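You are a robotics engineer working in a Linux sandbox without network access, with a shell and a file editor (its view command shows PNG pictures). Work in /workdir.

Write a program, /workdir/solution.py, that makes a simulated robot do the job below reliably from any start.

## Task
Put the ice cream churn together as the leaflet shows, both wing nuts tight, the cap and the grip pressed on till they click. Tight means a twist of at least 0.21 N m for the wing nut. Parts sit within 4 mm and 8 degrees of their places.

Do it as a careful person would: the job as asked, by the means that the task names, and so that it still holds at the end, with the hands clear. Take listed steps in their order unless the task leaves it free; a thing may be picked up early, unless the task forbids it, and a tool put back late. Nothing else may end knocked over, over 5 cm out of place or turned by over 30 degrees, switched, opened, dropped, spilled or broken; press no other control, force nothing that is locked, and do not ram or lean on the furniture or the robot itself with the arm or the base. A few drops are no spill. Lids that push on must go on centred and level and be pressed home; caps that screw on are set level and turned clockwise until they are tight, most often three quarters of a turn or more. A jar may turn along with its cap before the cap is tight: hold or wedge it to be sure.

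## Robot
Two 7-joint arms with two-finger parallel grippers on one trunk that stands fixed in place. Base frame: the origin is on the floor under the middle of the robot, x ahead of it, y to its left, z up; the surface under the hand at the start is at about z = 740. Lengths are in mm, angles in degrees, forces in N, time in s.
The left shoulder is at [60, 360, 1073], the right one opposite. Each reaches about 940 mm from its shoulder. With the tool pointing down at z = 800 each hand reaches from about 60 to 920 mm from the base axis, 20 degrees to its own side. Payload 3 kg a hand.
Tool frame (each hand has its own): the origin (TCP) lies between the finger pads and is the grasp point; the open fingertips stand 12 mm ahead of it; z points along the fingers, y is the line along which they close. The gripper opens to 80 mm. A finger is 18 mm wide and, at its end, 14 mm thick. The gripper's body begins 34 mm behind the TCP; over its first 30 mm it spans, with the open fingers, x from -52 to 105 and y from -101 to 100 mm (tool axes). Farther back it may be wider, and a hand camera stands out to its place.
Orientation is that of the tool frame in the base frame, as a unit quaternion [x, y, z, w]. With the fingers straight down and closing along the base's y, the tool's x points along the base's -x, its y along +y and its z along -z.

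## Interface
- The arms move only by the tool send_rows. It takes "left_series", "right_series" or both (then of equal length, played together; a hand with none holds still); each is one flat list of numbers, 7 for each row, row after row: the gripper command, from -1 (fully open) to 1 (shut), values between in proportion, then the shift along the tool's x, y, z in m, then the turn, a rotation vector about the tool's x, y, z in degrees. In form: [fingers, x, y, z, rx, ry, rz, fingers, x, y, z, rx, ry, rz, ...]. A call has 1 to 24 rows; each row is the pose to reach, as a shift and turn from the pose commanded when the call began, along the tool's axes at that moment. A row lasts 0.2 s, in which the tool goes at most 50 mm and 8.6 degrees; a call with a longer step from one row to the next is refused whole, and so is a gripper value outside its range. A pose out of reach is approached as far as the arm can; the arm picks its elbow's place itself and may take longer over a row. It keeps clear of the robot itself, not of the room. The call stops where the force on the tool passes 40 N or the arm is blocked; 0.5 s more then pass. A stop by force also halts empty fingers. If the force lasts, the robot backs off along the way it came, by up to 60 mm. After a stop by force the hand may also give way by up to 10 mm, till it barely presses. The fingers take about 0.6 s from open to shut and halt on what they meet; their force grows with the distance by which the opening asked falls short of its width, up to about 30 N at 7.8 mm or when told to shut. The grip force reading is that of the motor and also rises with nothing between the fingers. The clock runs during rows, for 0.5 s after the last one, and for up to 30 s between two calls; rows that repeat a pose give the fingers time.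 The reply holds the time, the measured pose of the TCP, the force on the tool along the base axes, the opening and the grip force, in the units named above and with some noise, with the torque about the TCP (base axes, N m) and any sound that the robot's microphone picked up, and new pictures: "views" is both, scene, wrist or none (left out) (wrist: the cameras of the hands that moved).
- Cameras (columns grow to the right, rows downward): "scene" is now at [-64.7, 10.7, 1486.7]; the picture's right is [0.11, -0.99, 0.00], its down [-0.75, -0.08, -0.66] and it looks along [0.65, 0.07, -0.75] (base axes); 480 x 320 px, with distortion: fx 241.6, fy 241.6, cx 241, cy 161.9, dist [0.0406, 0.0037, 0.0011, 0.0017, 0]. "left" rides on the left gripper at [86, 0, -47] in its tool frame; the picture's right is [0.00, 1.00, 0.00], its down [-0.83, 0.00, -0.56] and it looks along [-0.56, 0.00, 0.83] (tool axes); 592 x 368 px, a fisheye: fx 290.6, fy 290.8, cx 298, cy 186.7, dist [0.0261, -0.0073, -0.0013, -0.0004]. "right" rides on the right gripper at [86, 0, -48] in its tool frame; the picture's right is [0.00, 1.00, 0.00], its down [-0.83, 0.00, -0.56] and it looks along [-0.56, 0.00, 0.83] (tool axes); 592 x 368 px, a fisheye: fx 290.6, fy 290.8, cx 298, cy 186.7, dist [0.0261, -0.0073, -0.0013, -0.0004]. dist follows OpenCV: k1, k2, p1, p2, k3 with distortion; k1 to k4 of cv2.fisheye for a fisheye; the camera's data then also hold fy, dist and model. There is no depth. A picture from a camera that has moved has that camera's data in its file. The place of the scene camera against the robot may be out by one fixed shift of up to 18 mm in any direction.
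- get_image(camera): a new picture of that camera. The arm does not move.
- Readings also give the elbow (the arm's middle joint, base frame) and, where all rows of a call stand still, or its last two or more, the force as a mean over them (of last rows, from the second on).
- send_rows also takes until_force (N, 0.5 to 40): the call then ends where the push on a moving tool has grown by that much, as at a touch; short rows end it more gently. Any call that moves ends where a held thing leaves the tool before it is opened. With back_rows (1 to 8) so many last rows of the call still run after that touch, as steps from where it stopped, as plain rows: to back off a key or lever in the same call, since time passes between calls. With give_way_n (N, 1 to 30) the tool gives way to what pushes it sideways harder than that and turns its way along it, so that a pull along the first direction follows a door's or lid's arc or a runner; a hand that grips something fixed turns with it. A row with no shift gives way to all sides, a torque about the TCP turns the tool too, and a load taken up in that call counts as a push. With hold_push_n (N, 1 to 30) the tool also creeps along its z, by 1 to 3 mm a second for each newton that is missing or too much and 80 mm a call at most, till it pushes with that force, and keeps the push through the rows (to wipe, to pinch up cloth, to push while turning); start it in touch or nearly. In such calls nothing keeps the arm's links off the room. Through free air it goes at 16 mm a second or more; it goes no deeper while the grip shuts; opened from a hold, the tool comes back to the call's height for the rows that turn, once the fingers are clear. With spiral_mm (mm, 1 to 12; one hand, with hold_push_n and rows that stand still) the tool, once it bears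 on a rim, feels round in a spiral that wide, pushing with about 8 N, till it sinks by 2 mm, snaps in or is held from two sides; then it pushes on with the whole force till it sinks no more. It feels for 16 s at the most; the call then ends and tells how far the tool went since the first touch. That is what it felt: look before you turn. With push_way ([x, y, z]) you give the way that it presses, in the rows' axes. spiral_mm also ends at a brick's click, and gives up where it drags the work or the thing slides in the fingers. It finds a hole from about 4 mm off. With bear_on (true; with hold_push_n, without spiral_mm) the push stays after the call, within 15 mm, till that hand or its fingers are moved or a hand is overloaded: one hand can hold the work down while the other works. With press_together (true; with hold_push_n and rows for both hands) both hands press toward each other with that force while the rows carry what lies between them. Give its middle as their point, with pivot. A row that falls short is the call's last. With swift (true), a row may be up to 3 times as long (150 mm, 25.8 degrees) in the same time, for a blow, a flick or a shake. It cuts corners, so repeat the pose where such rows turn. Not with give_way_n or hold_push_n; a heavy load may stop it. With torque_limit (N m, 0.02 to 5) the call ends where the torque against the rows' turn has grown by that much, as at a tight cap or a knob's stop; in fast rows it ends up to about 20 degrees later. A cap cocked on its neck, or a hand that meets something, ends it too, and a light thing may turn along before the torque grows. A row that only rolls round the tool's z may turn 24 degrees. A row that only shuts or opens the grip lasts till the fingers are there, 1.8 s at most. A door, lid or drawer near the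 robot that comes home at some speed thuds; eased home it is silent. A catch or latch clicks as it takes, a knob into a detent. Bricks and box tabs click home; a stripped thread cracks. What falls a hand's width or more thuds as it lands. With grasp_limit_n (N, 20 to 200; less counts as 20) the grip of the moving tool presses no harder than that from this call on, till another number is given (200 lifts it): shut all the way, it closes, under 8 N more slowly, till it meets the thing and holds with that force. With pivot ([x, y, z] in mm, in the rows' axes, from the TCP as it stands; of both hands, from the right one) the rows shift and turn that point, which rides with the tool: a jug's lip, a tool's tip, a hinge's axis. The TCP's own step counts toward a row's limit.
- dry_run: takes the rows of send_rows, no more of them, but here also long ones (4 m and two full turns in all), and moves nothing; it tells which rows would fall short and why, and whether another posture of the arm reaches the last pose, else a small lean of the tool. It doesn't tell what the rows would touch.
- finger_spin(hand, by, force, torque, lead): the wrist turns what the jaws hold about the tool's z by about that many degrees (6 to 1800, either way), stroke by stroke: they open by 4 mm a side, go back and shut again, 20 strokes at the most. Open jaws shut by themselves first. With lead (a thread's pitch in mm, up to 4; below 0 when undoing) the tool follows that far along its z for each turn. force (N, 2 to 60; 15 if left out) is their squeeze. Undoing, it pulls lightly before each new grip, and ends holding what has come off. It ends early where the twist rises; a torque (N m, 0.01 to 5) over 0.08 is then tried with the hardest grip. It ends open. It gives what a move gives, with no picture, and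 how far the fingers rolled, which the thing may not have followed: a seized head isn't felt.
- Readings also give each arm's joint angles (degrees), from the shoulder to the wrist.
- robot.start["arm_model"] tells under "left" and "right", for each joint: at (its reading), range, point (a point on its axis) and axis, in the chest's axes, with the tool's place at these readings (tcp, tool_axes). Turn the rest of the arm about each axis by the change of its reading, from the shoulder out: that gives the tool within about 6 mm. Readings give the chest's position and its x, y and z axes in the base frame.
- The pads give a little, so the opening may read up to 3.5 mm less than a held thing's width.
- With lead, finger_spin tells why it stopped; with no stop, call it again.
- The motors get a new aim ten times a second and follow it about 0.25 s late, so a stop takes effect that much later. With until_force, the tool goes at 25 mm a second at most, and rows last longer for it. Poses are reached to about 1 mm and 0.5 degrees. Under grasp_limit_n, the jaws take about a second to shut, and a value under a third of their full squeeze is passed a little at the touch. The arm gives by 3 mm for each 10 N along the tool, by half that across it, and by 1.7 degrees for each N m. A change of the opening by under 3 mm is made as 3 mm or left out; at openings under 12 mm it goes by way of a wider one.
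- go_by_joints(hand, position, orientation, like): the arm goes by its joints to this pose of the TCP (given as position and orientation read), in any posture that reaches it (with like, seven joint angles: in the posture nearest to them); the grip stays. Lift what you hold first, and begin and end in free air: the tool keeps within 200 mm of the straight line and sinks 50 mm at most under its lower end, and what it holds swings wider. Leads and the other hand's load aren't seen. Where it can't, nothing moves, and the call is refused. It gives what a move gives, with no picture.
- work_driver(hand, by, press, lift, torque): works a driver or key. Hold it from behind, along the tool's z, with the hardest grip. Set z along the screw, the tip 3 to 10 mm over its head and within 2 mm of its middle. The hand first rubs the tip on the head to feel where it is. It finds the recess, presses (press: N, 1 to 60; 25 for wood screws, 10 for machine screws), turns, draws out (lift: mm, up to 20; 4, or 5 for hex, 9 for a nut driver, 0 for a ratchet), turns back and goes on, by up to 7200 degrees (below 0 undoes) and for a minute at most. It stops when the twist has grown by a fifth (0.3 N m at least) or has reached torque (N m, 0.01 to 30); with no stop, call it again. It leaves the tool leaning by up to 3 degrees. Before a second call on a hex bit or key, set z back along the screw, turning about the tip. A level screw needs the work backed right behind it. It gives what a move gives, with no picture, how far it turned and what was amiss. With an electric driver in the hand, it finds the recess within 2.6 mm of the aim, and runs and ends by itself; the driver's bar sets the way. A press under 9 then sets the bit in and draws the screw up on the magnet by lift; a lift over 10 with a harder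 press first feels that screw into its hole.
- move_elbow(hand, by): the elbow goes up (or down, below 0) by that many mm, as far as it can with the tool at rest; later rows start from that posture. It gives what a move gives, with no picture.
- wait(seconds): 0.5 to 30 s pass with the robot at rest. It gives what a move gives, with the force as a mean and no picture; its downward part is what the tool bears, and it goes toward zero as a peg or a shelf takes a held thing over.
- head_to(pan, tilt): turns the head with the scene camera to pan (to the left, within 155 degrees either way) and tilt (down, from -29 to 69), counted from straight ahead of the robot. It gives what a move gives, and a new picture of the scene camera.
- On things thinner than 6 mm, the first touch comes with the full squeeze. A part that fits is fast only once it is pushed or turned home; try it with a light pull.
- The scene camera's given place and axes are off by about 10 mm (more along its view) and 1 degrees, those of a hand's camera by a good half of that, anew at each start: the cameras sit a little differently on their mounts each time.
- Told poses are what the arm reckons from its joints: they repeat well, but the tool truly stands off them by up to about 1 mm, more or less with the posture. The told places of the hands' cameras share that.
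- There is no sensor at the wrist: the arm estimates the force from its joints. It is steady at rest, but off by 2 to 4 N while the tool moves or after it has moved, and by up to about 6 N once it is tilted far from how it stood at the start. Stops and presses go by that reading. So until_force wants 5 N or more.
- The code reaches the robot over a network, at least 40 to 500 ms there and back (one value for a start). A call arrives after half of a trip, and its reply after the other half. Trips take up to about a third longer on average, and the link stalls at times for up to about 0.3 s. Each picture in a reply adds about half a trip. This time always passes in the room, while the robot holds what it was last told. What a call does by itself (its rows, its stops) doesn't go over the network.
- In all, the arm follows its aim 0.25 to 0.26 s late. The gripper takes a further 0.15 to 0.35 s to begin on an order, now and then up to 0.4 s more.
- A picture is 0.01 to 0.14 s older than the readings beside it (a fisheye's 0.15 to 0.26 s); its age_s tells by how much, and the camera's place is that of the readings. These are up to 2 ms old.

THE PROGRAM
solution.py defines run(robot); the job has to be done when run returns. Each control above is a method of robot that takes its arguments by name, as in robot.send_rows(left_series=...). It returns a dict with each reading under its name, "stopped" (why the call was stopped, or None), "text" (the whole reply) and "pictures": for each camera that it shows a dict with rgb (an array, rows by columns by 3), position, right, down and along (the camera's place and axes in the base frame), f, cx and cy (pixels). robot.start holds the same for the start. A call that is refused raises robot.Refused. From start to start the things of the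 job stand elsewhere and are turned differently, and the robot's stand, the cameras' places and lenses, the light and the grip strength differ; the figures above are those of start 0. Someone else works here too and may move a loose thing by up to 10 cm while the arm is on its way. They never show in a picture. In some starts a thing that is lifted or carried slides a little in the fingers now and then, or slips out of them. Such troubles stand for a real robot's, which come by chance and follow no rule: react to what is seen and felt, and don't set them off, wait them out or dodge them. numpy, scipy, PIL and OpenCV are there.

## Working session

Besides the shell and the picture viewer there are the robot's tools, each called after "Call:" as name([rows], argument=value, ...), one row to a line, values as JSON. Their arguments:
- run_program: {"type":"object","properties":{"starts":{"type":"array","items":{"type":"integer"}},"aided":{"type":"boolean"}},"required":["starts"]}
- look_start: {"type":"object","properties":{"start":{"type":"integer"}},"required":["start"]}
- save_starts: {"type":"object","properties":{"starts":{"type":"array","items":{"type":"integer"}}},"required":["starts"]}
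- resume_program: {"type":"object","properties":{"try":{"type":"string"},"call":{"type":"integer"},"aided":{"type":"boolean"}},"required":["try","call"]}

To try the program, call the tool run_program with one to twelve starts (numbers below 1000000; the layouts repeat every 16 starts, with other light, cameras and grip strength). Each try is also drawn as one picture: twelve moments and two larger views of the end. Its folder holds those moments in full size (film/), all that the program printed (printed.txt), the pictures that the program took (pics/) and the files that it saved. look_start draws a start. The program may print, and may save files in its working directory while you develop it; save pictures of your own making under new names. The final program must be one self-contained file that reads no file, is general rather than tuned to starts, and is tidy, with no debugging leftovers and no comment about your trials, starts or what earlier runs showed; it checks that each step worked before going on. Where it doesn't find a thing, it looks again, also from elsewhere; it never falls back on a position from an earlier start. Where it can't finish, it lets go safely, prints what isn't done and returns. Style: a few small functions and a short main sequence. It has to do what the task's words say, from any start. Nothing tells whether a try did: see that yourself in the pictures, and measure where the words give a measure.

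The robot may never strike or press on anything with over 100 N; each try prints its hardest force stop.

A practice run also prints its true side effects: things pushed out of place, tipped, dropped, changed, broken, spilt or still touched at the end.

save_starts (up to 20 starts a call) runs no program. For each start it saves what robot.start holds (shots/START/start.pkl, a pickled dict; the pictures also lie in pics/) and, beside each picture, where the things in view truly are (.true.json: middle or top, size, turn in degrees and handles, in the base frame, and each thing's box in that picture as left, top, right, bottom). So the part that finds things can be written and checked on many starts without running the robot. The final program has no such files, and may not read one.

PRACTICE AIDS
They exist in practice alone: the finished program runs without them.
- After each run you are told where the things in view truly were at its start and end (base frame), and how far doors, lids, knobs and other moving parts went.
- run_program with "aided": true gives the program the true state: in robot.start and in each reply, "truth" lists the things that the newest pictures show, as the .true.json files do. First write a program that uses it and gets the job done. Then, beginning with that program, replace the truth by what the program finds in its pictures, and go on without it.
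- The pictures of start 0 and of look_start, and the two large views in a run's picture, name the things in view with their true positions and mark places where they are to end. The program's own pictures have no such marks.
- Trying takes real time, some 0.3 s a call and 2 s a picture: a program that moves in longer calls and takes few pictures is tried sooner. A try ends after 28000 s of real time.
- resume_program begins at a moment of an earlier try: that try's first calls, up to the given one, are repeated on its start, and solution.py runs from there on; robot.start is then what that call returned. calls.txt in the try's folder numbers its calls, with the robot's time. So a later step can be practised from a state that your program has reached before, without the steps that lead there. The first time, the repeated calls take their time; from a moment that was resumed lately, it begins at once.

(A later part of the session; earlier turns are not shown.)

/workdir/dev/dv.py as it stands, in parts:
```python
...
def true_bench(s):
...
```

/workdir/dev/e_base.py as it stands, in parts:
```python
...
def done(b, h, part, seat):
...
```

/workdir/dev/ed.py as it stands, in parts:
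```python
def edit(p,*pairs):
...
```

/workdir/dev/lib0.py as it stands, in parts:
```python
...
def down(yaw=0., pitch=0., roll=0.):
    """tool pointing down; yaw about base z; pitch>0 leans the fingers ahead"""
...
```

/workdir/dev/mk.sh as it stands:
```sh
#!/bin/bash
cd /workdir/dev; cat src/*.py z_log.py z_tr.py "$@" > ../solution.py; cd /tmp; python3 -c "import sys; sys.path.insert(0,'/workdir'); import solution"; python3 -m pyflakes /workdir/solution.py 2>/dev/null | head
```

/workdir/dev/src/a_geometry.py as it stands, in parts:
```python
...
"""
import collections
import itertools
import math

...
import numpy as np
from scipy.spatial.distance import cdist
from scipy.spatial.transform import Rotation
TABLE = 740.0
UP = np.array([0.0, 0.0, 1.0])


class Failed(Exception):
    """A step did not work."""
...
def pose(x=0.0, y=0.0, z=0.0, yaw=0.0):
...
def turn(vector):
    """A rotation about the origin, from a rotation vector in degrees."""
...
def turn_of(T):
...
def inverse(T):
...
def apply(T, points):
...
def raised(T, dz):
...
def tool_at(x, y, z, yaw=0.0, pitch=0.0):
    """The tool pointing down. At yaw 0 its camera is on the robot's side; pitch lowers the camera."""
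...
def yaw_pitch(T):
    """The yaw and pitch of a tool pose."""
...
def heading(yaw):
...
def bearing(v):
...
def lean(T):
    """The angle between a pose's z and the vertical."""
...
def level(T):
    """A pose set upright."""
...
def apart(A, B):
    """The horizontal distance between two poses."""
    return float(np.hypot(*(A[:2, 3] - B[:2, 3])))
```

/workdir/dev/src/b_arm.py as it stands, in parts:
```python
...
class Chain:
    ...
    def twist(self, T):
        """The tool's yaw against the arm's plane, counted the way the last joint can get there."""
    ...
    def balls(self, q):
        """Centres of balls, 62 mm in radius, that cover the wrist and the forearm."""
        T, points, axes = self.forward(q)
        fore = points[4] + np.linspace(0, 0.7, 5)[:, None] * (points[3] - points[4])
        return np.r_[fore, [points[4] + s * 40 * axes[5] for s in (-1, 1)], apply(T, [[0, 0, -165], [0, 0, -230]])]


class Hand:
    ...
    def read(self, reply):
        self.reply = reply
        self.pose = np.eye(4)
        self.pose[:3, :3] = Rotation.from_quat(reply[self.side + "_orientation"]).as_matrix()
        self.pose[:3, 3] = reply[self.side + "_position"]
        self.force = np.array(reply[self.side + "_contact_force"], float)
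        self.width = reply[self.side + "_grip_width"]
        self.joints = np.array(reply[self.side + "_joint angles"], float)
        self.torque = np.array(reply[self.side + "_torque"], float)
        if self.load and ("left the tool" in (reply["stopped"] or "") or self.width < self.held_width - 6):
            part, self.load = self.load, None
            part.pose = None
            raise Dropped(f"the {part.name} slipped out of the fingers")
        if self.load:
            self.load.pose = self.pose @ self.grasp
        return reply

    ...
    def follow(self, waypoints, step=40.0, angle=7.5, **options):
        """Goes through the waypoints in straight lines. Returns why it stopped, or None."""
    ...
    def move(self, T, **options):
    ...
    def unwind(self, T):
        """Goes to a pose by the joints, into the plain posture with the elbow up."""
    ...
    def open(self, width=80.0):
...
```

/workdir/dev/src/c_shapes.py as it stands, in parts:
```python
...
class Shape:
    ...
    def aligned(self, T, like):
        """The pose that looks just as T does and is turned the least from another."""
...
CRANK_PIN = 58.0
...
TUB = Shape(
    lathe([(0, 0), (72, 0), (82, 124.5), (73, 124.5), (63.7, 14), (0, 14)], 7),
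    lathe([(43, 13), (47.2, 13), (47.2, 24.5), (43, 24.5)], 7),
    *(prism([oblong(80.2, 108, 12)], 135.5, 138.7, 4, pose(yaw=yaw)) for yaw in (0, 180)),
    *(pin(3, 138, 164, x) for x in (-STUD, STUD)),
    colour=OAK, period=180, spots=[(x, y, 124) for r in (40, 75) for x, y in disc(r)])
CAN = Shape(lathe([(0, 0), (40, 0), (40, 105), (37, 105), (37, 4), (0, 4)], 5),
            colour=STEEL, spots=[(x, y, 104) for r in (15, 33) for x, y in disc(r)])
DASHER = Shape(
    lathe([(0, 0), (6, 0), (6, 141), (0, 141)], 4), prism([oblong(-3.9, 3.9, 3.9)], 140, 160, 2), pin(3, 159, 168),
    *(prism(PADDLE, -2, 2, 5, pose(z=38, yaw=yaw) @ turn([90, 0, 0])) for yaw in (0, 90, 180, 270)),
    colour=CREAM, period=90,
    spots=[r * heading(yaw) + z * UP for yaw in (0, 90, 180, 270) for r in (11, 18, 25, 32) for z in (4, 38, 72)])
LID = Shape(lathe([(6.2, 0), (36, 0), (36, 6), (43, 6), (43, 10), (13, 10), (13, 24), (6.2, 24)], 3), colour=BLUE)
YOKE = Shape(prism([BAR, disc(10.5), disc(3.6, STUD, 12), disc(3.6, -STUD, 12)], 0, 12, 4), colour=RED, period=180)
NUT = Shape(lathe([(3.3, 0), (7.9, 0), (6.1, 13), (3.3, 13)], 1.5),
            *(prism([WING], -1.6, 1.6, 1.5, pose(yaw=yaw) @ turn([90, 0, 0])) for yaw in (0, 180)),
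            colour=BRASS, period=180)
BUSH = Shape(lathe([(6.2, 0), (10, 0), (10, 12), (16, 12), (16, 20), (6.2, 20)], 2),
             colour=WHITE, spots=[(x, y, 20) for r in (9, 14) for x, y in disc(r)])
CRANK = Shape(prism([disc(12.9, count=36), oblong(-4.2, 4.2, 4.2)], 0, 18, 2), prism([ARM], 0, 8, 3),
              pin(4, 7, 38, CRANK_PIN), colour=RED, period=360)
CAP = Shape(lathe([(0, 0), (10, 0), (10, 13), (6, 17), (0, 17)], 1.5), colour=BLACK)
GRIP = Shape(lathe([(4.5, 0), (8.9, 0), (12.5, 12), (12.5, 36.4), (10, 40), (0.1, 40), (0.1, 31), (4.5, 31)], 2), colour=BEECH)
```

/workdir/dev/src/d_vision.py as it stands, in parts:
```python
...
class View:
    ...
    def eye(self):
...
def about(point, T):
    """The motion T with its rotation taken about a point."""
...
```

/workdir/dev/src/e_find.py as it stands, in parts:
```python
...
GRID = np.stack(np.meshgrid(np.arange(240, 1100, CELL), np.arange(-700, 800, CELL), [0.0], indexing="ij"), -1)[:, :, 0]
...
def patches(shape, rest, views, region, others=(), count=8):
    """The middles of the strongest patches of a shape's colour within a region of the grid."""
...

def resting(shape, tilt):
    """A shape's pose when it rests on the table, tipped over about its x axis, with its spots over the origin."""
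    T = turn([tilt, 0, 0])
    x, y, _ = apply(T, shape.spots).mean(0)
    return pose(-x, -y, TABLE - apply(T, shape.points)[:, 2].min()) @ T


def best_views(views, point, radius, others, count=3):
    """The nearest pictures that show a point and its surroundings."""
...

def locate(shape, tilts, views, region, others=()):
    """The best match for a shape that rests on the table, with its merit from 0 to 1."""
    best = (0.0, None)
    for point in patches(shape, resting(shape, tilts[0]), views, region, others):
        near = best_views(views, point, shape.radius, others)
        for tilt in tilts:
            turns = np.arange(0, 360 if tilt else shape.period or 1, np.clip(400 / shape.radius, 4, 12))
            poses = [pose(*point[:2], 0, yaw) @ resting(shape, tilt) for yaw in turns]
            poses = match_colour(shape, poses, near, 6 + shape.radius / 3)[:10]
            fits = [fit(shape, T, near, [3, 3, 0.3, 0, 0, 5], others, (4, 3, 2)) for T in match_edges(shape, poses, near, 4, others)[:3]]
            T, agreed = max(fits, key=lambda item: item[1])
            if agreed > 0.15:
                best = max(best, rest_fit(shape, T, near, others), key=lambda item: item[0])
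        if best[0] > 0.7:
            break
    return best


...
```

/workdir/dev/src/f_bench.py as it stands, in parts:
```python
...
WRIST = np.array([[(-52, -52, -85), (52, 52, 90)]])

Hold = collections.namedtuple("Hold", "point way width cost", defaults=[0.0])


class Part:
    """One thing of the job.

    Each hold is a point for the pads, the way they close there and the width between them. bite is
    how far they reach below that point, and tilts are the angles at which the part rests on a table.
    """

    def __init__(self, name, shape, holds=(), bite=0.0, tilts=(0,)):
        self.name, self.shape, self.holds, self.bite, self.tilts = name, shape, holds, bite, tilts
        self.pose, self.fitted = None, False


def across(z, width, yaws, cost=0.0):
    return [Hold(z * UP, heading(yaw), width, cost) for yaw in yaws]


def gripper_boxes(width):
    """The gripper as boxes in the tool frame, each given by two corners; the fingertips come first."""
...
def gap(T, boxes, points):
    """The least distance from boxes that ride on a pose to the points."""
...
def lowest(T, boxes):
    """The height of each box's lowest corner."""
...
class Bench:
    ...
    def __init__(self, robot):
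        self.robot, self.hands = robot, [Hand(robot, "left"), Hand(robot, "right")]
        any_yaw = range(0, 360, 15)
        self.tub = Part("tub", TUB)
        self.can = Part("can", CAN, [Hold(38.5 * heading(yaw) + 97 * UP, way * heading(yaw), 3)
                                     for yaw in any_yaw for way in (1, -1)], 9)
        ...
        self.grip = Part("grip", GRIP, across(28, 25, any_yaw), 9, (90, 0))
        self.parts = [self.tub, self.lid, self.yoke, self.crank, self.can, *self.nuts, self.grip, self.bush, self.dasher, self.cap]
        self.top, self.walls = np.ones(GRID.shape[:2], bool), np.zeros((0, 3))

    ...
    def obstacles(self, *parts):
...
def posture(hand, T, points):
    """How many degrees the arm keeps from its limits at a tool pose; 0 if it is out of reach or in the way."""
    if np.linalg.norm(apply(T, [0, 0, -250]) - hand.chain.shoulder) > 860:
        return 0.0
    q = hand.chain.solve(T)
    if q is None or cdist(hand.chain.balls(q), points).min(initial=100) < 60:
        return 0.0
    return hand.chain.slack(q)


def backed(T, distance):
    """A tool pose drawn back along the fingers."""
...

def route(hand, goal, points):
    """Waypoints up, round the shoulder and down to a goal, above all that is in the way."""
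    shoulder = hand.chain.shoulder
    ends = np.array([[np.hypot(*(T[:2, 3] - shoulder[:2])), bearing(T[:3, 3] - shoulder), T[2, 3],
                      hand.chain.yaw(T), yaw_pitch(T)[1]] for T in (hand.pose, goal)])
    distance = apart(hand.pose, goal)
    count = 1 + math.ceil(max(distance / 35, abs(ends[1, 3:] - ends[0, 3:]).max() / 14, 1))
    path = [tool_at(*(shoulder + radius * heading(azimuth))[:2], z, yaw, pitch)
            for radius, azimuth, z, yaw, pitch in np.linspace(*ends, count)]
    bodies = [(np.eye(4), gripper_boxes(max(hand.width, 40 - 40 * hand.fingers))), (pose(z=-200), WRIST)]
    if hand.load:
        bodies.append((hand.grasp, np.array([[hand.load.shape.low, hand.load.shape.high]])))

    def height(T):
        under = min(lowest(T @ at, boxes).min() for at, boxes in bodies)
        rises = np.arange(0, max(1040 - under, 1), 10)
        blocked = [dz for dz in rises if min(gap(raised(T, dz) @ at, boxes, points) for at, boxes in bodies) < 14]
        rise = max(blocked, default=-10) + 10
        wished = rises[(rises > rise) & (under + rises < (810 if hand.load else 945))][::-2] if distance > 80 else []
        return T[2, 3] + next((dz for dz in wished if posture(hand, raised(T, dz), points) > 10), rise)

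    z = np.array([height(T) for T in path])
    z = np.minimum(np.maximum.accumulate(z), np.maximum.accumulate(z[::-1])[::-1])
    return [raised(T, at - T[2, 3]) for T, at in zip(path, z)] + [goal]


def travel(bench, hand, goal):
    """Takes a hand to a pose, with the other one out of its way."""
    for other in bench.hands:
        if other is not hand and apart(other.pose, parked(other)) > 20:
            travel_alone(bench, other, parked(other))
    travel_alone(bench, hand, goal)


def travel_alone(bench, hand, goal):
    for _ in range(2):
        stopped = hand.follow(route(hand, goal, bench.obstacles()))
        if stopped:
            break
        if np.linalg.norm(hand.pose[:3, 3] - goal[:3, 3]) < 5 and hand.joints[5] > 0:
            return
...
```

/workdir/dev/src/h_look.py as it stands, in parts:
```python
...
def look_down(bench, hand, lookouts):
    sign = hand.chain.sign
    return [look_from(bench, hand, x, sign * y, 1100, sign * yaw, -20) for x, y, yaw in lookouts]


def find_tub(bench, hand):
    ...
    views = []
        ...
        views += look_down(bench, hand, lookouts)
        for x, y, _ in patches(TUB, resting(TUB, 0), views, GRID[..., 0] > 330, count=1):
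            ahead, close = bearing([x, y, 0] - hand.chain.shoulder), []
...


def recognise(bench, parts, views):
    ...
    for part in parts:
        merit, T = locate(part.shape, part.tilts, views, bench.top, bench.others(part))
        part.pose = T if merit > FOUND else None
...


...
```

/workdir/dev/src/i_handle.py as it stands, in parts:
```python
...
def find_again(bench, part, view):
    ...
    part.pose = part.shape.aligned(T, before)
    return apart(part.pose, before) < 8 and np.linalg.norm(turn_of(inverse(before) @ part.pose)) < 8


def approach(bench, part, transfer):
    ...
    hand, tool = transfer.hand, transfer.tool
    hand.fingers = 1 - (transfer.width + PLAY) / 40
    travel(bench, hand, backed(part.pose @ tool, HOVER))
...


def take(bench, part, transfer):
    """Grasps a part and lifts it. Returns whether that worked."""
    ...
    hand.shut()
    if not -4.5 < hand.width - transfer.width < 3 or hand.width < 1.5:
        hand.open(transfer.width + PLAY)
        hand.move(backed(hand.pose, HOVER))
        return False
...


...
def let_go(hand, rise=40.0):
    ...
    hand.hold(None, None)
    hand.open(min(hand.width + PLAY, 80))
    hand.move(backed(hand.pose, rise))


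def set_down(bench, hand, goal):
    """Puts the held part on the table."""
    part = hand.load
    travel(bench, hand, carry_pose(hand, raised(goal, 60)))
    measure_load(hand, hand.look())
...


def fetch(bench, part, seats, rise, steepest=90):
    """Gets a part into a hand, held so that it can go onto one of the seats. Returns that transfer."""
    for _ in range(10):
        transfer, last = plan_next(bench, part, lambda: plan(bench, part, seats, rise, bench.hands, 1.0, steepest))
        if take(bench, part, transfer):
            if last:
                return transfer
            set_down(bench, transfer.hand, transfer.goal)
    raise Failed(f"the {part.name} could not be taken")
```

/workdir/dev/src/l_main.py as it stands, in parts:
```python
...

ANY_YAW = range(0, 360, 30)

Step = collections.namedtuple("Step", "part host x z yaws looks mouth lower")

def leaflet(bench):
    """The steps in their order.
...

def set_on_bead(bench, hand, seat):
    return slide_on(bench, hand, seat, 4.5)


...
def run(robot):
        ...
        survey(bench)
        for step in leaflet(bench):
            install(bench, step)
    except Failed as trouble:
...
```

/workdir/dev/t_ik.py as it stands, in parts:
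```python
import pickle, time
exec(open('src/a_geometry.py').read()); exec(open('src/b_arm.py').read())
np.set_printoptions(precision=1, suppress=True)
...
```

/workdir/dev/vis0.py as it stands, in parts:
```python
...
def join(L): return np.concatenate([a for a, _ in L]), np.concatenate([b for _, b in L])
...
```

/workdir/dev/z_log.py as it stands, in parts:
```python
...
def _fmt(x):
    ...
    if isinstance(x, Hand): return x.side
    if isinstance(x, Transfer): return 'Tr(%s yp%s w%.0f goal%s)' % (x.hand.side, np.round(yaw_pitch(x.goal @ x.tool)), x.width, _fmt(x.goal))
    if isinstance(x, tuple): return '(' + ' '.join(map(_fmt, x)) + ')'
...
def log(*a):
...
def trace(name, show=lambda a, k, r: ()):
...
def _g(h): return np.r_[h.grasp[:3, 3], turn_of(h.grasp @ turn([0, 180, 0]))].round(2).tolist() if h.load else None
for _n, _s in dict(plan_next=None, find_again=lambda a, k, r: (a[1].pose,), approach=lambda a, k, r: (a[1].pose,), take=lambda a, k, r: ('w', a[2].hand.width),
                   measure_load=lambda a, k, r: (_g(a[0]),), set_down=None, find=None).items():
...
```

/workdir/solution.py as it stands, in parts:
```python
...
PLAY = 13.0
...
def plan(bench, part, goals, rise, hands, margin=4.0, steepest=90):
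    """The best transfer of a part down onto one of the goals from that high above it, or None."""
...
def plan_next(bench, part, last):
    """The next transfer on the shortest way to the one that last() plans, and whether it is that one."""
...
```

View /tmp/a.png

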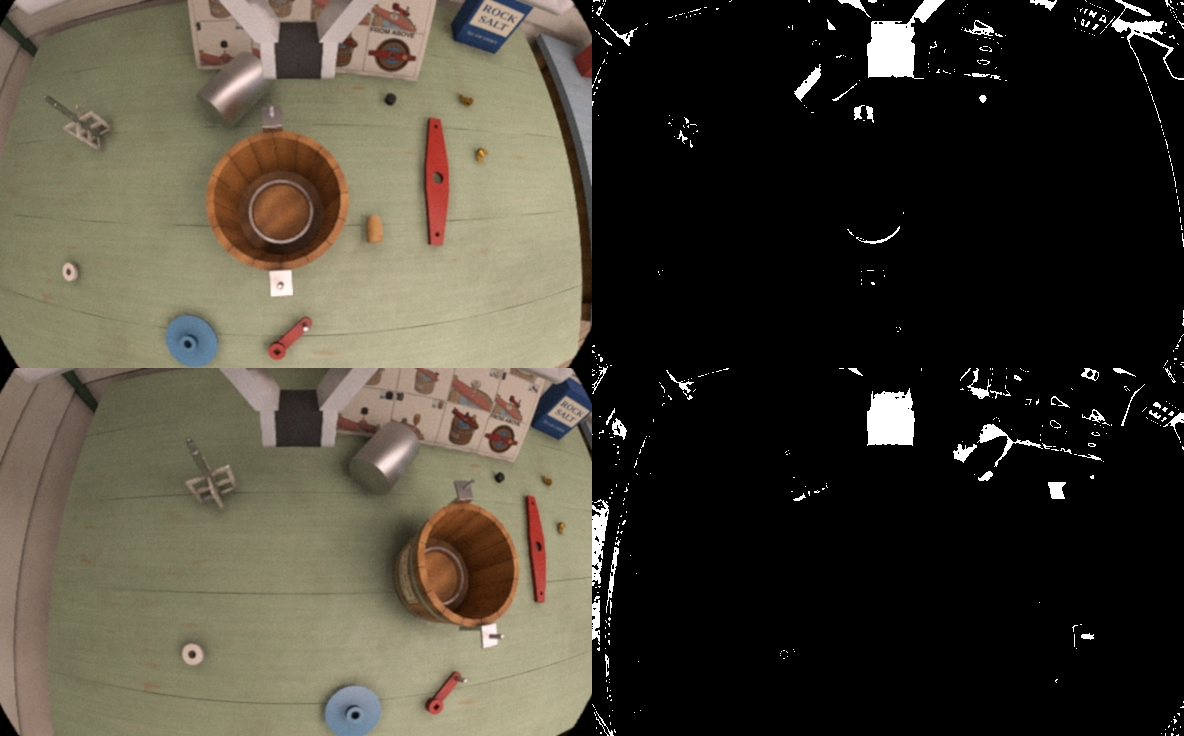

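```bash
cd /workdir/dev; cp -r src src_v1; cat > src/g_plan.py <<'E'
# ---------------------------------------------------------------- choosing hand, grasp and place

PITCHES = (0, 10, -10, 15, -15, 20, -20, 30, -30, -38, -45, -55, -65)
HOVER = 100.0

Transfer = collections.namedtuple("Transfer", "cost hand tool hold goal")


def opening(width):
    """How far the fingers open round a thing of this width."""
    return min(width + 13, 80)


def rough_holds(shape, at):
    """Holds across the middle of a small part in every level direction."""
    for yaw in range(0, 360, 20):
        way = at[:3, :3].T @ heading(yaw)
        reach = (shape.points - shape.middle) @ way
        middle = shape.middle + way * (reach.max() + reach.min()) / 2
        yield Hold(middle, way, np.ptp(reach), ROUGH + 100 * (1 - abs(way).max()))


def off_table(T, width):
    under = lowest(T, gripper_boxes(opening(width))) - TABLE
    return under[:2].min() > 0.5 and under[2:].min() > 3.5


def grasps(part, at):
    """The tool poses that hold a part that stands at a pose, each with its hold."""
    tumbled = lean(at) > 30 and part.shape.radius < 30
    for hold in [*part.holds, *(rough_holds(part.shape, at) if tumbled else ())]:
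        point, way = apply(at, hold.point), at[:3, :3] @ hold.way
        for pitch in PITCHES if abs(way[2]) < 0.13 else ():
            corner = np.array([9 * np.sign(pitch), 0, 9])
            T = tool_at(*point, bearing(way) - 90, pitch)
            share = 1 - min(part.bite, point[2] - TABLE - 1) / -(T[2, :3] @ corner)
            T = T @ pose(*-(3 * UP + max(share, 0) * corner))
            if off_table(T, hold.width):
                yield T, hold


def awkwardness(hand, T):
    """A rough cost of a tool pose: it is best upright, with the wrist near the middle of its turn."""
    return 1.5 * abs(yaw_pitch(T)[1]) + abs(hand.chain.twist(T) + 20) / 8


def free_spots(bench, part, hands):
    """Places on the table with room around them, the handiest for these hands first."""
    cells = GRID[::6, ::6][bench.top[::6, ::6] & (GRID[::6, ::6, 0] > 400) & (abs(GRID[::6, ::6, 1]) < 480)]
    room = cdist(cells[:, :2], bench.obstacles(part)[::3, :2]).min(1)
    reach = cdist(cells[:, :2], [hand.chain.shoulder[:2] for hand in hands])
    aside = abs(cells[:, 1:2] - [hand.chain.shoulder[1] for hand in hands]) / reach
    score = np.minimum(room, 170) - 0.8 * np.maximum(abs(reach - 670) - 60, 0).max(1)
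    score[(room < part.shape.radius + 35) | (aside.max(1) > 0.75)] = -math.inf
    for _ in range(3):
        if np.isfinite(score.max()):
            spot = cells[score.argmax()]
            score[np.linalg.norm(cells - spot, axis=1) < 90] = -math.inf
            yield spot


def settled(T):
    """Where a part comes to rest when it is let go on the table."""
    return T if lean(T) > 30 else pose(*T[:2, 3], TABLE, bearing(T[:3, 0]))


class Planner:
    """Plans transfers of one part while all else stands still."""

    def __init__(self, bench, part):
        self.hands, self.part, self.points, self.risks = bench.hands, part, bench.obstacles(part), {}
        shared = list(free_spots(bench, part, bench.hands))
        self.spots = {hand: [*free_spots(bench, part, [hand]), *shared] for hand in bench.hands}

    def risk(self, hand, poses, width, margin):
        """A cost for coming near things or the arm's limits on the way to the first of the poses."""
        key = (hand.side, np.round(poses[0], 2).tobytes(), len(poses))
        if key not in self.risks:
            self.risks[key], boxes, rooms = math.inf, gripper_boxes(opening(width)), []
            for T in poses:
                rooms.append(gap(T, boxes, self.points))
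                if rooms[-1] < margin:
                    return math.inf
            slack = posture(hand, poses[0], self.points)
            slack = slack if slack < 8 else min(slack, posture(hand, poses[-1], self.points))
            if slack >= 8:
                self.risks[key] = 3 * max(5 * margin - min(rooms), 0) + 2 * max(30 - slack, 0)
        return self.risks[key]

    def pickup(self, hand, at, tool, width):
        """The risk of bringing the open fingers round the part."""
        poses = [backed(tool, distance) for distance in (0, 12, 25, 50, 75, HOVER)]
        if any(gap(T, gripper_boxes(opening(width)), self.part.shape.bulk) < 1.5 for T in poses[:4]):
            return math.inf
        missed = sum(alike(at @ tool, T) for T in self.part.misses)
        return self.risk(hand, [at @ T for T in poses], width, 4.0) + 150 * missed

    def transfers(self, at, goals, rise, margin):
        """Transfers from a pose down onto one of goals(hand, tool, hold) from that high above it, the best first."""
        queue, order = [], itertools.count()

        def add(transfer, cost, checked):
            if cost < math.inf:
                heapq.heappush(queue, (transfer.cost + cost, next(order), checked, transfer._replace(cost=transfer.cost + cost)))

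        for (T, hold), hand in itertools.product(grasps(self.part, at), self.hands):
            add(Transfer(hold.cost, hand, inverse(at) @ T, hold, None), awkwardness(hand, T), False)
        while queue:
            *_, checked, transfer = heapq.heappop(queue)
            _, hand, tool, hold, goal = transfer
            if checked:
                yield transfer
            elif goal is not None:
                add(transfer, self.risk(hand, [raised(goal @ tool, dz) for dz in (0, 20, 50, rise)], hold.width, margin), True)
            elif next(goals(hand, tool, hold), None) is not None:
                risk = self.pickup(hand, at, tool, hold.width)
                for goal in goals(hand, tool, hold) if risk < math.inf else ():
                    add(transfer._replace(goal=goal), risk + awkwardness(hand, goal @ tool) + 2 * lean(goal), False)

    def onto(self, at, seats, rise, steepest):
        """Transfers of the upright part onto one of the seats."""
        def goals(hand, tool, hold):
            return (seat for seat in seats if hold.cost < ROUGH and abs(yaw_pitch(seat @ tool)[1]) < steepest)
        return self.transfers(at, goals, rise, 1.0) if lean(at) < 30 else iter(())

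    def aside(self, at, turns=(0,), most=181):
        """Transfers to a free spot that tip the part by one of the turns, so that it leans by less than most."""
        def goals(hand, tool, hold):
            pitch = yaw_pitch(at @ tool)[1]
            for T in (tool_at(0, 0, 0, 0, pitch + angle) @ inverse(tool) for angle in turns):
                if lean(T) < most:
                    T = resting(self.part.shape, T)
                    for spot, yaw in itertools.product(self.spots[hand], ANY_YAW) if off_table(T @ tool, hold.width) else ():
                        yield pose(*spot[:2], 0, yaw) @ T
        return self.transfers(at, goals, 40, 4.0)

    def righting(self, at):
        """Transfers that stand a lying part up, or lay one down that is upside down."""
        turns = np.outer([1, -1], min(lean(at), 105) - np.array([0, 10, 20, 30])).ravel()
        return self.aside(at, turns, 23 if lean(at) < 110 else lean(at) - 65)

    def leading(self, transfers, followers):
        """Of these transfers the one that costs least together with the best of followers(pose) after it."""
        tried, options = [], [(math.inf, None)]
        for transfer in itertools.islice(transfers, 400):
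            T = settled(transfer.goal)
            if transfer.cost > options[0][0] - 20 or len(tried) > 40:
                break
            if not any(alike(self.part.shape.aligned(T, other), other) for other in tried):
                tried.append(T)
                after = next(followers(T), None)
                options.append((transfer.cost + (after.cost if after else 2000), transfer))
                options.sort(key=lambda option: option[0])
        return options[0][1]

    def next_move(self, seats, rise, steepest):
        """The next transfer on the part's way to one of the seats, and whether it is the last."""
        def onto(T):
            return self.onto(T, seats, rise, steepest)

        at = self.part.pose
        direct = next(onto(at), None)
        if lean(at) < 30:
            transfer = direct or self.leading(self.aside(at), onto)
        else:
            transfer = self.leading(self.righting(at), onto) or self.leading(self.aside(at), self.righting)
        if transfer is None:
            raise Failed(f"the {self.part.name} is out of reach")
        return transfer, direct is not None


E
python3 - <<'E'
from ed import edit
edit('src/a_geometry.py','import collections\n','import collections\nimport heapq\n','''UP = np.array([0.0, 0.0, 1.0])
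''','''UP = np.array([0.0, 0.0, 1.0])
ANY_YAW = range(0, 360, 30)
''','''    return float(np.hypot(*(A[:2, 3] - B[:2, 3])))
''','''    return float(np.hypot(*(A[:2, 3] - B[:2, 3])))


def alike(A, B, distance=15, angle=20):
    return apart(A, B) < distance and np.trace(A[:3, :3].T @ B[:3, :3]) > 1 + 2 * math.cos(math.radians(angle))


def tipped(tilt, yaw=0.0):
    """An upright thing turned about its z, and then tipped over about the x axis."""
    return turn([tilt, 0, 0]) @ pose(yaw=yaw)
''')
edit('src/l_main.py','ANY_YAW = range(0, 360, 30)\n\n','')
edit('src/e_find.py','''def resting(shape, tilt):
    """A shape's pose when it rests on the table, tipped over about its x axis, with its spots over the origin."""
    T = turn([tilt, 0, 0])
    x, y, _ = apply(T, shape.spots).mean(0)
    return pose(-x, -y, TABLE - apply(T, shape.points)[:, 2].min()) @ T
''','''def resting(shape, T):
    """A shape's pose when it rests on the table turned as in T, with its spots over the origin."""
    x, y, _ = apply(T, shape.spots.mean(0))
    return pose(-x, -y, TABLE - (shape.points @ T[2, :3]).min() - T[2, 3]) @ T
''','''def locate(shape, tilts, views, region, others=()):
    """The best match for a shape that rests on the table, with its merit from 0 to 1."""
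    best = (0.0, None)
    for point in patches(shape, resting(shape, tilts[0]), views, region, others):
        near = best_views(views, point, shape.radius, others)
        for tilt in tilts:
            turns = np.arange(0, 360 if tilt else shape.period or 1, np.clip(400 / shape.radius, 4, 12))
            poses = [pose(*point[:2], 0, yaw) @ resting(shape, tilt) for yaw in turns]
''','''def locate(shape, rests, views, region, others=()):
    """The best match for a shape that rests on the table in one of these ways, with its merit from 0 to 1."""
    best, rests = (0.0, None), [resting(shape, rest) for rest in rests]
    for point in patches(shape, rests[0], views, region, others):
        near = best_views(views, point, shape.radius, others)
        for rest in rests:
            turns = np.arange(0, 360 if abs(rest[2, 2]) < 0.99 else shape.period or 1, np.clip(400 / shape.radius, 4, 12))
            poses = [pose(*point[:2], 0, yaw) @ rest for yaw in turns]
''')
edit('src/f_bench.py','''Hold = collections.namedtuple("Hold", "point way width cost", defaults=[0.0])
''','''ROUGH = 60.0

Hold = collections.namedtuple("Hold", "point way width cost", defaults=[0.0])
''','''    Each hold is a point for the pads, the way they close there and the width between them. bite is
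    how far they reach below that point, and tilts are the angles at which the part rests on a table.
    """

    def __init__(self, name, shape, holds=(), bite=0.0, tilts=(0,)):
        self.name, self.shape, self.holds, self.bite, self.tilts = name, shape, holds, bite, tilts
        self.pose, self.fitted = None, False


def across(z, width, yaws, cost=0.0):
    return [Hold(z * UP, heading(yaw), width, cost) for yaw in yaws]
''','''    Each hold is a point for the pads, the way they close there and the width between them; a ROUGH
    one only serves to move the part about. bite is how far the pads reach below that point. rests are
    the ways in which the part is laid out on a table, tumbles those in which it may lie after a fall.
    """

    def __init__(self, name, shape, holds, bite, rests=(np.eye(4),), tumbles=()):
        self.name, self.shape, self.holds, self.bite = name, shape, holds, bite
        self.rests, self.tumbles = list(rests), list(tumbles)
        self.pose, self.fitted, self.misses = None, False, []


def across(z, width, yaws=range(0, 360, 15), cost=0.0, x=0.0):
    return [Hold(np.array([x, 0, z]), heading(yaw), width, cost) for yaw in yaws]


def by_wall(radius, z, width):
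    return [Hold(radius * heading(yaw) + z * UP, way * heading(yaw), width) for yaw in range(0, 360, 15) for way in (1, -1)]
''')
s=open('/workdir/dev/src/f_bench.py').read()
a=s.index('        any_yaw = range(0, 360, 15)'); b=s.index('        self.parts = [self.tub')
s=s[:a]+'''        lying, over = tipped(90), tipped(180)
        self.tub = Part("tub", TUB, by_wall(76.8, 115.5, 9.5), 9)
        self.can = Part("can", CAN, by_wall(38.5, 97, 3), 9, tumbles=[lying])
        self.dasher = Part("dasher", DASHER, across(151, 8, range(0, 360, 90)) + across(130, 12, range(45, 360, 90), ROUGH), 7,
                           tumbles=[tipped(90, 45)])
        self.lid = Part("lid", LID, across(21.5, 26) + across(2, 72, cost=ROUGH), 4, tumbles=[over])
        self.yoke = Part("yoke", YOKE, [hold for x in (0, -20, 20) for hold in across(8.5, 44, (90, 270), 2 * abs(x), x)], 4)
        self.nuts = [Part("wing nut", NUT, across(15, 33, (0, 180)), 6, [tipped(100), tipped(0)]) for _ in range(2)]
        self.bush = Part("bush", BUSH, across(16.5, 32), 3.5, tumbles=[over, tipped(63)])
        self.crank = Part("crank", CRANK, across(14, 26, (90, 270)) + across(14, 26, (60, 120, 240, 300), 30)
                          + across(19, 26, (0, 180), ROUGH) + across(29, 8, ANY_YAW, ROUGH, CRANK_PIN), 5,
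                          tumbles=[tipped(90, -4), tipped(90, 184), tipped(161, 90)])
        self.cap = Part("cap", CAP, across(8, 20), 5, tumbles=[lying, tipped(135), over])
        self.grip = Part("grip", GRIP, across(28, 25), 9, [lying, tipped(0)], [over])
'''+s[b:]
a=s.index('def route(')
s=s[:a]+'''def route(hand, goal, points):
    """Waypoints up, round the shoulder and down to a goal, above all that is in the way. A load stays low."""
    shoulder, far = hand.chain.shoulder, apart(hand.pose, goal) > 80
    ends = np.array([[np.hypot(*(T[:2, 3] - shoulder[:2])), bearing(T[:3, 3] - shoulder),
                      hand.chain.yaw(T), yaw_pitch(T)[1]] for T in (hand.pose, goal)])
    count = 1 + math.ceil(max(apart(hand.pose, goal) / 30, abs(ends[1, 2:] - ends[0, 2:]).max() / 14, 1))
    path = [tool_at(*(shoulder + radius * heading(azimuth))[:2], min(hand.pose[2, 3], goal[2, 3]), yaw, pitch)
            for radius, azimuth, yaw, pitch in np.linspace(*ends, count)]
    bodies = [(np.eye(4), gripper_boxes(max(hand.width, 40 - 40 * hand.fingers))), (pose(z=-200), WRIST)]
    if hand.load:
        bodies.append((hand.grasp, np.array([[hand.load.shape.low, hand.load.shape.high]])))

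    def rise(T):
        under = min(lowest(T @ at, boxes).min() for at, boxes in bodies)
        rises = np.arange(0, max(1040 - under, 1), 10)
        blocked = [dz for dz in rises if under + dz < TABLE + 10
                   or min(gap(raised(T, dz) @ at, boxes, points) for at, boxes in bodies) < 14]
        least = max(blocked, default=-10) + 10
        wished = (TABLE + 25 if hand.load else 940) - under if far else 0
        choices = sorted(rises[rises >= least][::2], key=lambda dz: abs(dz - wished))
        return next((dz for dz in choices if posture(hand, raised(T, dz), points) > 10), least)

    rises = maximum_filter1d([rise(T) for T in path], 3)
    if not hand.load:
        rises = np.maximum(rises, np.linspace(hand.pose[2, 3], goal[2, 3], count) - path[0][2, 3])
    rises = np.minimum(np.maximum.accumulate(rises), np.maximum.accumulate(rises[::-1])[::-1])
    return [raised(T, dz) for T, dz in zip(path, rises)] + [goal]


def travel(bench, hand, goal):
    """Takes a hand to a pose, with the other one out of its way."""
    for other in bench.hands:
        if other is not hand and apart(other.pose, parked(other)) > 20:
            travel_alone(bench, other, parked(other))
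    travel_alone(bench, hand, goal)


def travel_alone(bench, hand, goal):
    for _ in range(2):
        stopped = hand.follow(route(hand, goal, bench.obstacles()), step=20 if hand.load else 40)
        if stopped:
            break
        if np.linalg.norm(hand.pose[:3, 3] - goal[:3, 3]) < 5 and hand.joints[5] > 0:
            return
        hand.move(raised(hand.pose, 1100 - hand.pose[2, 3]))
        hand.unwind(parked(hand))
    raise Failed(f"the {hand.side} hand did not arrive ({stopped})")


def parked(hand):
    return tool_at(350, hand.chain.sign * 510, 1100)


'''
open('/workdir/dev/src/f_bench.py','w').write(s)
edit('src/a_geometry.py','from scipy.spatial.distance','from scipy.ndimage import maximum_filter1d\nfrom scipy.spatial.distance')
edit('src/h_look.py','resting(TUB, 0)','pose(z=TABLE)','part.tilts','part.rests')
edit('src/b_arm.py','self.width < self.held_width - 6)','self.width < max(self.held_width - 6, 1))','''            part.pose = None
''','''            part.pose, part.rests, part.tumbles = None, part.rests + part.tumbles, []
''')
E
cat > t_plan.py <<'E'
from dv import *
for s in map(int,sys.argv[1:]):
    b=true_bench(s); line=f'{s}:'; t0=time.time()
    for st in leaflet(b):
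        part=st.part; goals=[level(st.host.pose@pose(st.x,0,st.z+10*(part is b.lid),y)) for y in st.yaws]
        line+=f' {part.name.split()[-1]}'
        for k in range(5):
            try: tr,final=Planner(b,part).next_move(goals,st.looks[0],5 if part.shape is NUT else 90)
            except Failed: line+=' FAIL'; break
            line+='[%s%d%s:%d]'%(tr.hand.side[0],round(yaw_pitch(part.pose@tr.tool)[1]),'' if final else '>%d'%lean(tr.goal),tr.cost-2*lean(tr.goal))
            part.pose=settled(tr.goal)
            if final: break
        part.pose=st.host.pose@pose(st.x,0,st.z)
    print(line,'t%.0f'%(time.time()-t0),flush=True)
E
./par.sh t_plan.py 0 3 6 9
```

```text
0: can[l0:19] dasher[l0:13] lid[l-10:77] yoke[l-10:59] nut[l-10>100:107][l30>20:139][l0:28] nut[r30>20:155][l0:5] bush[l-20:84] crank[l0:25] cap[r0:29] grip[l0>90:86][r-45>10:130][r0:1] t93
3: can[l-15:92] dasher[l0:8] lid[l-15:50] yoke[l20:95] nut FAIL nut[r0>100:72][r30>20:144][l0:1] bush[l0:15] crank[l0:19] cap[r30:128] grip[r20>9:138][l0:9] t65
6: can[l0:25] dasher[l0:34] lid[l-10:59] yoke[l0:10] nut[r0>100:63][l30>20:142][r0:2] nut[r30>20:202][l0:31] bush[r0:23] crank[r0>0:126][r0:8] cap[l0:66] grip[r0>90:19][l-45>10:143][r0:2] t97
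9: can[l0:5] dasher[l0:6] lid[l-15:68] yoke[l-10:56] nut[r0>100:61][r30>20:168][r0:10] nut[r30>100:222][l0>100:53][l30>20:142][l0:13] bush FAIL crank[l0:31] cap[r0:1] grip[r-45>10:135][l0:1] t86
```

```bash
cd /workdir/dev; python3 - <<'E'
from ed import edit
edit('src/f_bench.py','''    """How many degrees the arm keeps from its limits at a tool pose; 0 if it is out of reach or in the way."""''',
'''    """The arm's leeway at a tool pose: degrees from its limits or mm from the points, whichever is less."""''',
'''    if q is None or cdist(hand.chain.balls(q), points).min(initial=100) < 60:
        return 0.0
    return hand.chain.slack(q)
''','''    return 0.0 if q is None else min(hand.chain.slack(q), cdist(hand.chain.balls(q), points).min(initial=200) - 52)
''')
edit('src/b_arm.py','balls, 62 mm in radius,','balls, 52 mm in radius,')
edit('src/g_plan.py','''                if rooms[-1] < margin:
                    return math.inf
            slack = posture(hand, poses[0], self.points)
            slack = slack if slack < 8 else min(slack, posture(hand, poses[-1], self.points))
            if slack >= 8:
                self.risks[key] = 3 * max(5 * margin - min(rooms), 0) + 2 * max(30 - slack, 0)
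''','''                if rooms[-1] < max(margin / 2, 1):
                    return math.inf
            slack = posture(hand, poses[0], self.points)
            slack = slack if slack < 3 else min(slack, posture(hand, poses[-1], self.points))
            if slack >= 3:
                lacks = np.array([5 * margin - min(rooms), margin - min(rooms), 30 - slack, 9 - slack])
                self.risks[key] = float(lacks.clip(0) @ [3, 40, 2, 20])
''','''    def transfers(self, at''','''    def can_take(self):
        at = self.part.pose
        return any(self.pickup(hand, at, inverse(at) @ T, hold.width) < 80
                   for (T, hold), hand in itertools.product(grasps(self.part, at), self.hands))

    def transfers(self, at''',
'''        """Of these transfers the one that costs least together with the best of followers(pose) after it."""''',
'''        """The least cost of one of these transfers with the best of followers(pose) after it, and that transfer."""''',
'''        return options[0][1]
''','''        return options[0]
''','''        direct = next(onto(at), None)
        if lean(at) < 30:
            transfer = direct or self.leading(self.aside(at), onto)
        else:
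            transfer = self.leading(self.righting(at), onto) or self.leading(self.aside(at), self.righting)
        if transfer is None:
            raise Failed(f"the {self.part.name} is out of reach")
        return transfer, direct is not None
''','''        direct = next(onto(at), None)
        if lean(at) < 30:
            cost, transfer, followers, fair = direct.cost if direct else math.inf, direct, onto, 170
        else:
            (cost, transfer), followers, fair = self.leading(self.righting(at), onto), self.righting, 320
        if cost > fair:
            longer, first = self.leading(self.aside(at), followers)
            transfer = first if longer + 60 < cost else transfer
        if transfer is None:
            raise Failed(f"the {self.part.name} is out of reach")
        return transfer, transfer is direct
''')
edit('src/h_look.py','''    sign = hand.chain.sign
''','''    sign, hand.fingers = hand.chain.sign, -1.0
''')
edit('src/i_handle.py','part.tilts','part.rests','''    return apart(part.pose, before) < 8 and np.linalg.norm(turn_of(inverse(before) @ part.pose)) < 8''','''    return alike(part.pose, before, 8, 8)''',
'1 - (transfer.width + PLAY) / 40','1 - opening(transfer.hold.width) / 40',
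'''    if not -4.5 < hand.width - transfer.width < 3 or hand.width < 1.5:
        hand.open(transfer.width + PLAY)
''','''    if not -4.5 < hand.width - transfer.hold.width < 4 or hand.width < 1.5:
        hand.open(opening(transfer.hold.width))
''','min(hand.width + PLAY, 80)','opening(hand.width)','raised(goal, 60)','raised(goal, 40)',
'''    """Gets a part into a hand, held so that it can go onto one of the seats. Returns that transfer."""
    for _ in range(10):
        transfer, last = plan_next(bench, part, lambda: plan(bench, part, seats, rise, bench.hands, 1.0, steepest))
        if take(bench, part, transfer):
            if last:
                return transfer
            set_down(bench, transfer.hand, transfer.goal)
''','''    """Gets a part into a hand, held so that it can go onto one of the seats. Returns that transfer."""
    for _ in range(14):
        transfer, last = Planner(bench, part).next_move(seats, rise, steepest)
        tool = part.pose @ transfer.tool
        if not take(bench, part, transfer):
            part.misses.append(tool)
        elif last:
            return transfer
        else:
            set_down(bench, transfer.hand, transfer.goal)
''')
edit('src/l_main.py','''def set_on_bead(''','''def hemmed_in(bench, steps):
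    """How many parts no hand could take once the steps before theirs are done."""
    stood, count = [step.part.pose for step in steps], 0
    for step in steps:
        count += not Planner(bench, step.part).can_take()
        step.part.pose = step.host.pose @ pose(step.x, 0, step.z)
    for step, T in zip(steps, stood):
        step.part.pose = T
    return count


def roomier_place(bench, steps):
    """The nearest place for the tub at which it keeps the hands from fewer parts, or None."""
    home, count, points = bench.tub.pose, hemmed_in(bench, steps), bench.obstacles(bench.tub)
    places = [pose(*distance * heading(way)) @ home for distance in (40, 80, 120, 170) for way in ANY_YAW if count]
    for T in sorted(places, key=lambda T: apart(T, home) + 0.5 * apart(T, pose(560))):
        if 460 < T[0, 3] < 720 and abs(T[1, 3]) < 330 and cdist(apply(T, TUB.bulk)[::5, :2], points[:, :2]).min() > 20:
            bench.tub.pose = T
            better = hemmed_in(bench, steps) < count
            bench.tub.pose = home
            if better:
                return T
    return None


def make_room(bench, steps):
    """Moves the empty tub aside if it would keep the hands from a part."""
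    goal = roomier_place(bench, steps)
    if goal is not None:
        set_down(bench, fetch(bench, bench.tub, [goal], 40).hand, goal)


def set_on_bead(''','''        for step in leaflet(bench):
''','''        steps = leaflet(bench)
        make_room(bench, steps)
        for step in steps:
''')
edit('z_log.py',"x.width, _fmt(x.goal))","x.hold.width, _fmt(x.goal)) + ' c%.0f' % x.cost","dict(plan_next=None, ","dict(roomier_place=None, ")
edit('t_plan.py',"    for st in leaflet(b):","    T=roomier_place(b,leaflet(b))\n    if T is not None: line+=f' TUB{(T-b.tub.pose)[:2,3].round()} t{time.time()-t0:.0f}'; b.tub.pose=T\n    for st in leaflet(b):")
E
cat >> z_tr.py <<'E'
_nm = Planner.next_move
def _nm2(self, *a):
    r = _nm(self, *a); log('plan', self.part, self.part.pose, r); return r
Planner.next_move = _nm2
E
./par.sh t_plan.py $(seq 0 15)
```

```text
Still running in the background as job /tmp/bash_jobs.1000/ddbbf0c1d82f (pid 5418).
```

```bash
cat /tmp/bash_jobs.1000/ddbbf0c1d82f/stdout /tmp/bash_jobs.1000/ddbbf0c1d82f/stderr
```

```text
0: can[l0:19] dasher[l0:13] lid[l-10:77] yoke[l-10:59] nut[l-10>100:107][l30>20:139][l0:28] nut[r30>20:155][l0:5] bush[l-20:84] crank[l0:25] cap[r0:29] grip[l0>90:86][r-45>10:130][r0:1] t92
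1: can[l0:16] dasher[l0:10] lid[r10:56] yoke[l0:27] nut[r0>100:42][r30>20:142][l0:8] nut[r0>100:50][r30>20:138][l0:18] bush[r0:35] crank[r10:70] cap[r0:14] grip[r-15>90:78][l-45>19:126][l0:1] t102
2: can[l0:20] dasher[l0:12] lid[r0:17] yoke[r0:120] nut[l0>100:50][l30>20:140][l0:25] nut[r0>100:60][r30>20:136][r0:19] bush[l0:34] crank[r0:22] cap[r0:14] grip[r-45>9:137][r0:21] t70
3: TUB[-170.    0.] t166 can[l20:90] dasher[l0:22] lid[l-15:51] yoke[r-10:89] nut[l30>19:280][l0:19] nut[l30>20:195][l0:26] bush[l0:29] crank[l0:30] cap[r15:59] grip[r20>9:136][l0:5] t216
4: can[l20:99] dasher[l0:5] lid[l-15:52] yoke[l10:52] nut[r0>100:14][r30>20:137][r0:19] nut[r-10>100:57][r30>20:141][r0:21] bush[l0:30] crank[l0:38] cap[r0:29] grip[r-20>90:167][r30>0:156][r0:18] t111
5: can[l0:18] dasher[l-10:53] lid[r0:10] yoke[r0:7] nut[l10>100:138][r30>20:132][l0:15] nut[r30>20:308][r0:12] bush[r10:51] crank[r0:50] cap[r0:6] grip[r10>20:197][r0:14] t71
6: can[l0:25] dasher[l0:34] lid[l-10:59] yoke[l0:10] nut[l-15>100:72][l30>19:149][r0:2] nut[r30>20:202][l0:31] bush[r0:23] crank[r0>0:126][r0:8] cap[l0:66] grip[r10>20:226][r0:1] t63
7: can[l0:27] dasher[l0:16] lid[r0:18] yoke[l0:25] nut[r0>100:25][r30>20:130][l0:24] nut[r0>100:49][r30>20:129][l0:16] bush[l-20:84] crank[r0:54] cap[r0:5] grip[r0>90:158][l-45>20:121][l0:7] t100
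8: can[l-10:34] dasher[r0:2] lid[l0:12] yoke[l0:39] nut[l30>20:163][l0:8] nut[l0>100:87][l30>20:147][l0:20] bush[r0:11] crank[l0:45] cap[r10:38] grip[l30>0:194][l0:9] t50
9: TUB[-20. -35.] t11 can[l0:6] dasher[l0:6] lid[l-15:68] yoke[l-15:82] nut[r0>100:98][r30>20:163][r0:10] nut[r30>100:254][r30>20:176][l0:29] bush[l10:85] crank[l0:31] cap[r0:1] grip[r-38>20:118][r0:9] t78
10: can[r0:11] dasher[l0:4] lid[r0:10] yoke[l0:39] nut[r30>20:144][r0:15] nut[l0>100:33][r30>20:131][l0:18] bush[l0:15] crank[l-10:74] cap[l10:90] grip[r0>90:87][r30>0:151][l0:18] t78
11: can[l-10:35] dasher[r0:3] lid[l-20:83] yoke[l0:34] nut[r30>20:145][r0:20] nut[r10>100:84][r30>20:137][r0:15] bush[r15:127] crank[r0:39] cap[r0:6] grip[r30>0:152][l0:5] t50
12: can[l0:3] dasher[l0:6] lid[r10:55] yoke[r0:4] nut[l-10>100:63][l30>20:139][l0:18] nut[r10>100:122][r30>20:136][l0:67] bush[r10:44] crank[l0:46] cap[r-10:53] grip[l10>20:153][l0:9] t66
13: can[l0:5] dasher[l0:4] lid[r0:35] yoke[r-15:77] nut[r30>20:176][l0:2] nut[r-10>100:70][r30>19:136][l0:4] bush[r-10:45] crank[r0:45] cap[r-10:43] grip[r20>10:149][r0:18] t39
14: can[r0:22] dasher[l0:25] lid[l-15:57] yoke[r-10:52] nut[l0>100:25][l30>20:138][r0:18] nut[l0>100:11][l30>20:138][r0:1] bush[l-10:44] crank[l0:55] cap[r0:18] grip[r30>0:152][l0:19] t60
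15: can[l0:20] dasher[l15:75] lid[l-15:62] yoke[l-10:63] nut[r0>100:44][r30>20:130][l0:15] nut[r30>20:159][l0:22] bush[l0:42] crank[r10:52] cap[l0:28] grip[r15>19:129][l0:0] t47
```

```bash
cd /workdir/dev; ./mk.sh; cat > rep.py <<'E'
"""rep.py run start... : the unusual lines of the logs"""
import sys,re,glob
run=sys.argv[1]
for d in sorted(glob.glob(f'/workdir/runs/{run}_start*'),key=lambda d:int(d.split('start')[1])):
    if sys.argv[2:] and d.split('start')[1] not in sys.argv[2:]: continue
    L=open(d+'/log.txt').read().split('\n'); print('==',d.split('/')[-1],' '.join(re.findall(r'CHECKPOINT (\S+)',' '.join(L))[-1:]), L[-2][:12])
    out=[]
    for i,l in enumerate(L):
        if re.search(r'FAILED|left the tool|heard: (?!snap)|blocked|passed its limit|out of reach|(take|seated|slide_on|lower_\w+) \w+( nut)? -> False|shake|go_by|roomier_place -> <',l):
            if 'left the tool' in l and 'run_down' in L[i+1]: continue
            out.append('  '+l[:150])
    print('\n'.join(out[:7]+(['  ...%d more'%(len(out)-10)]+out[-3:] if len(out)>10 else out[7:])))
E
```

```text
(no output)
```

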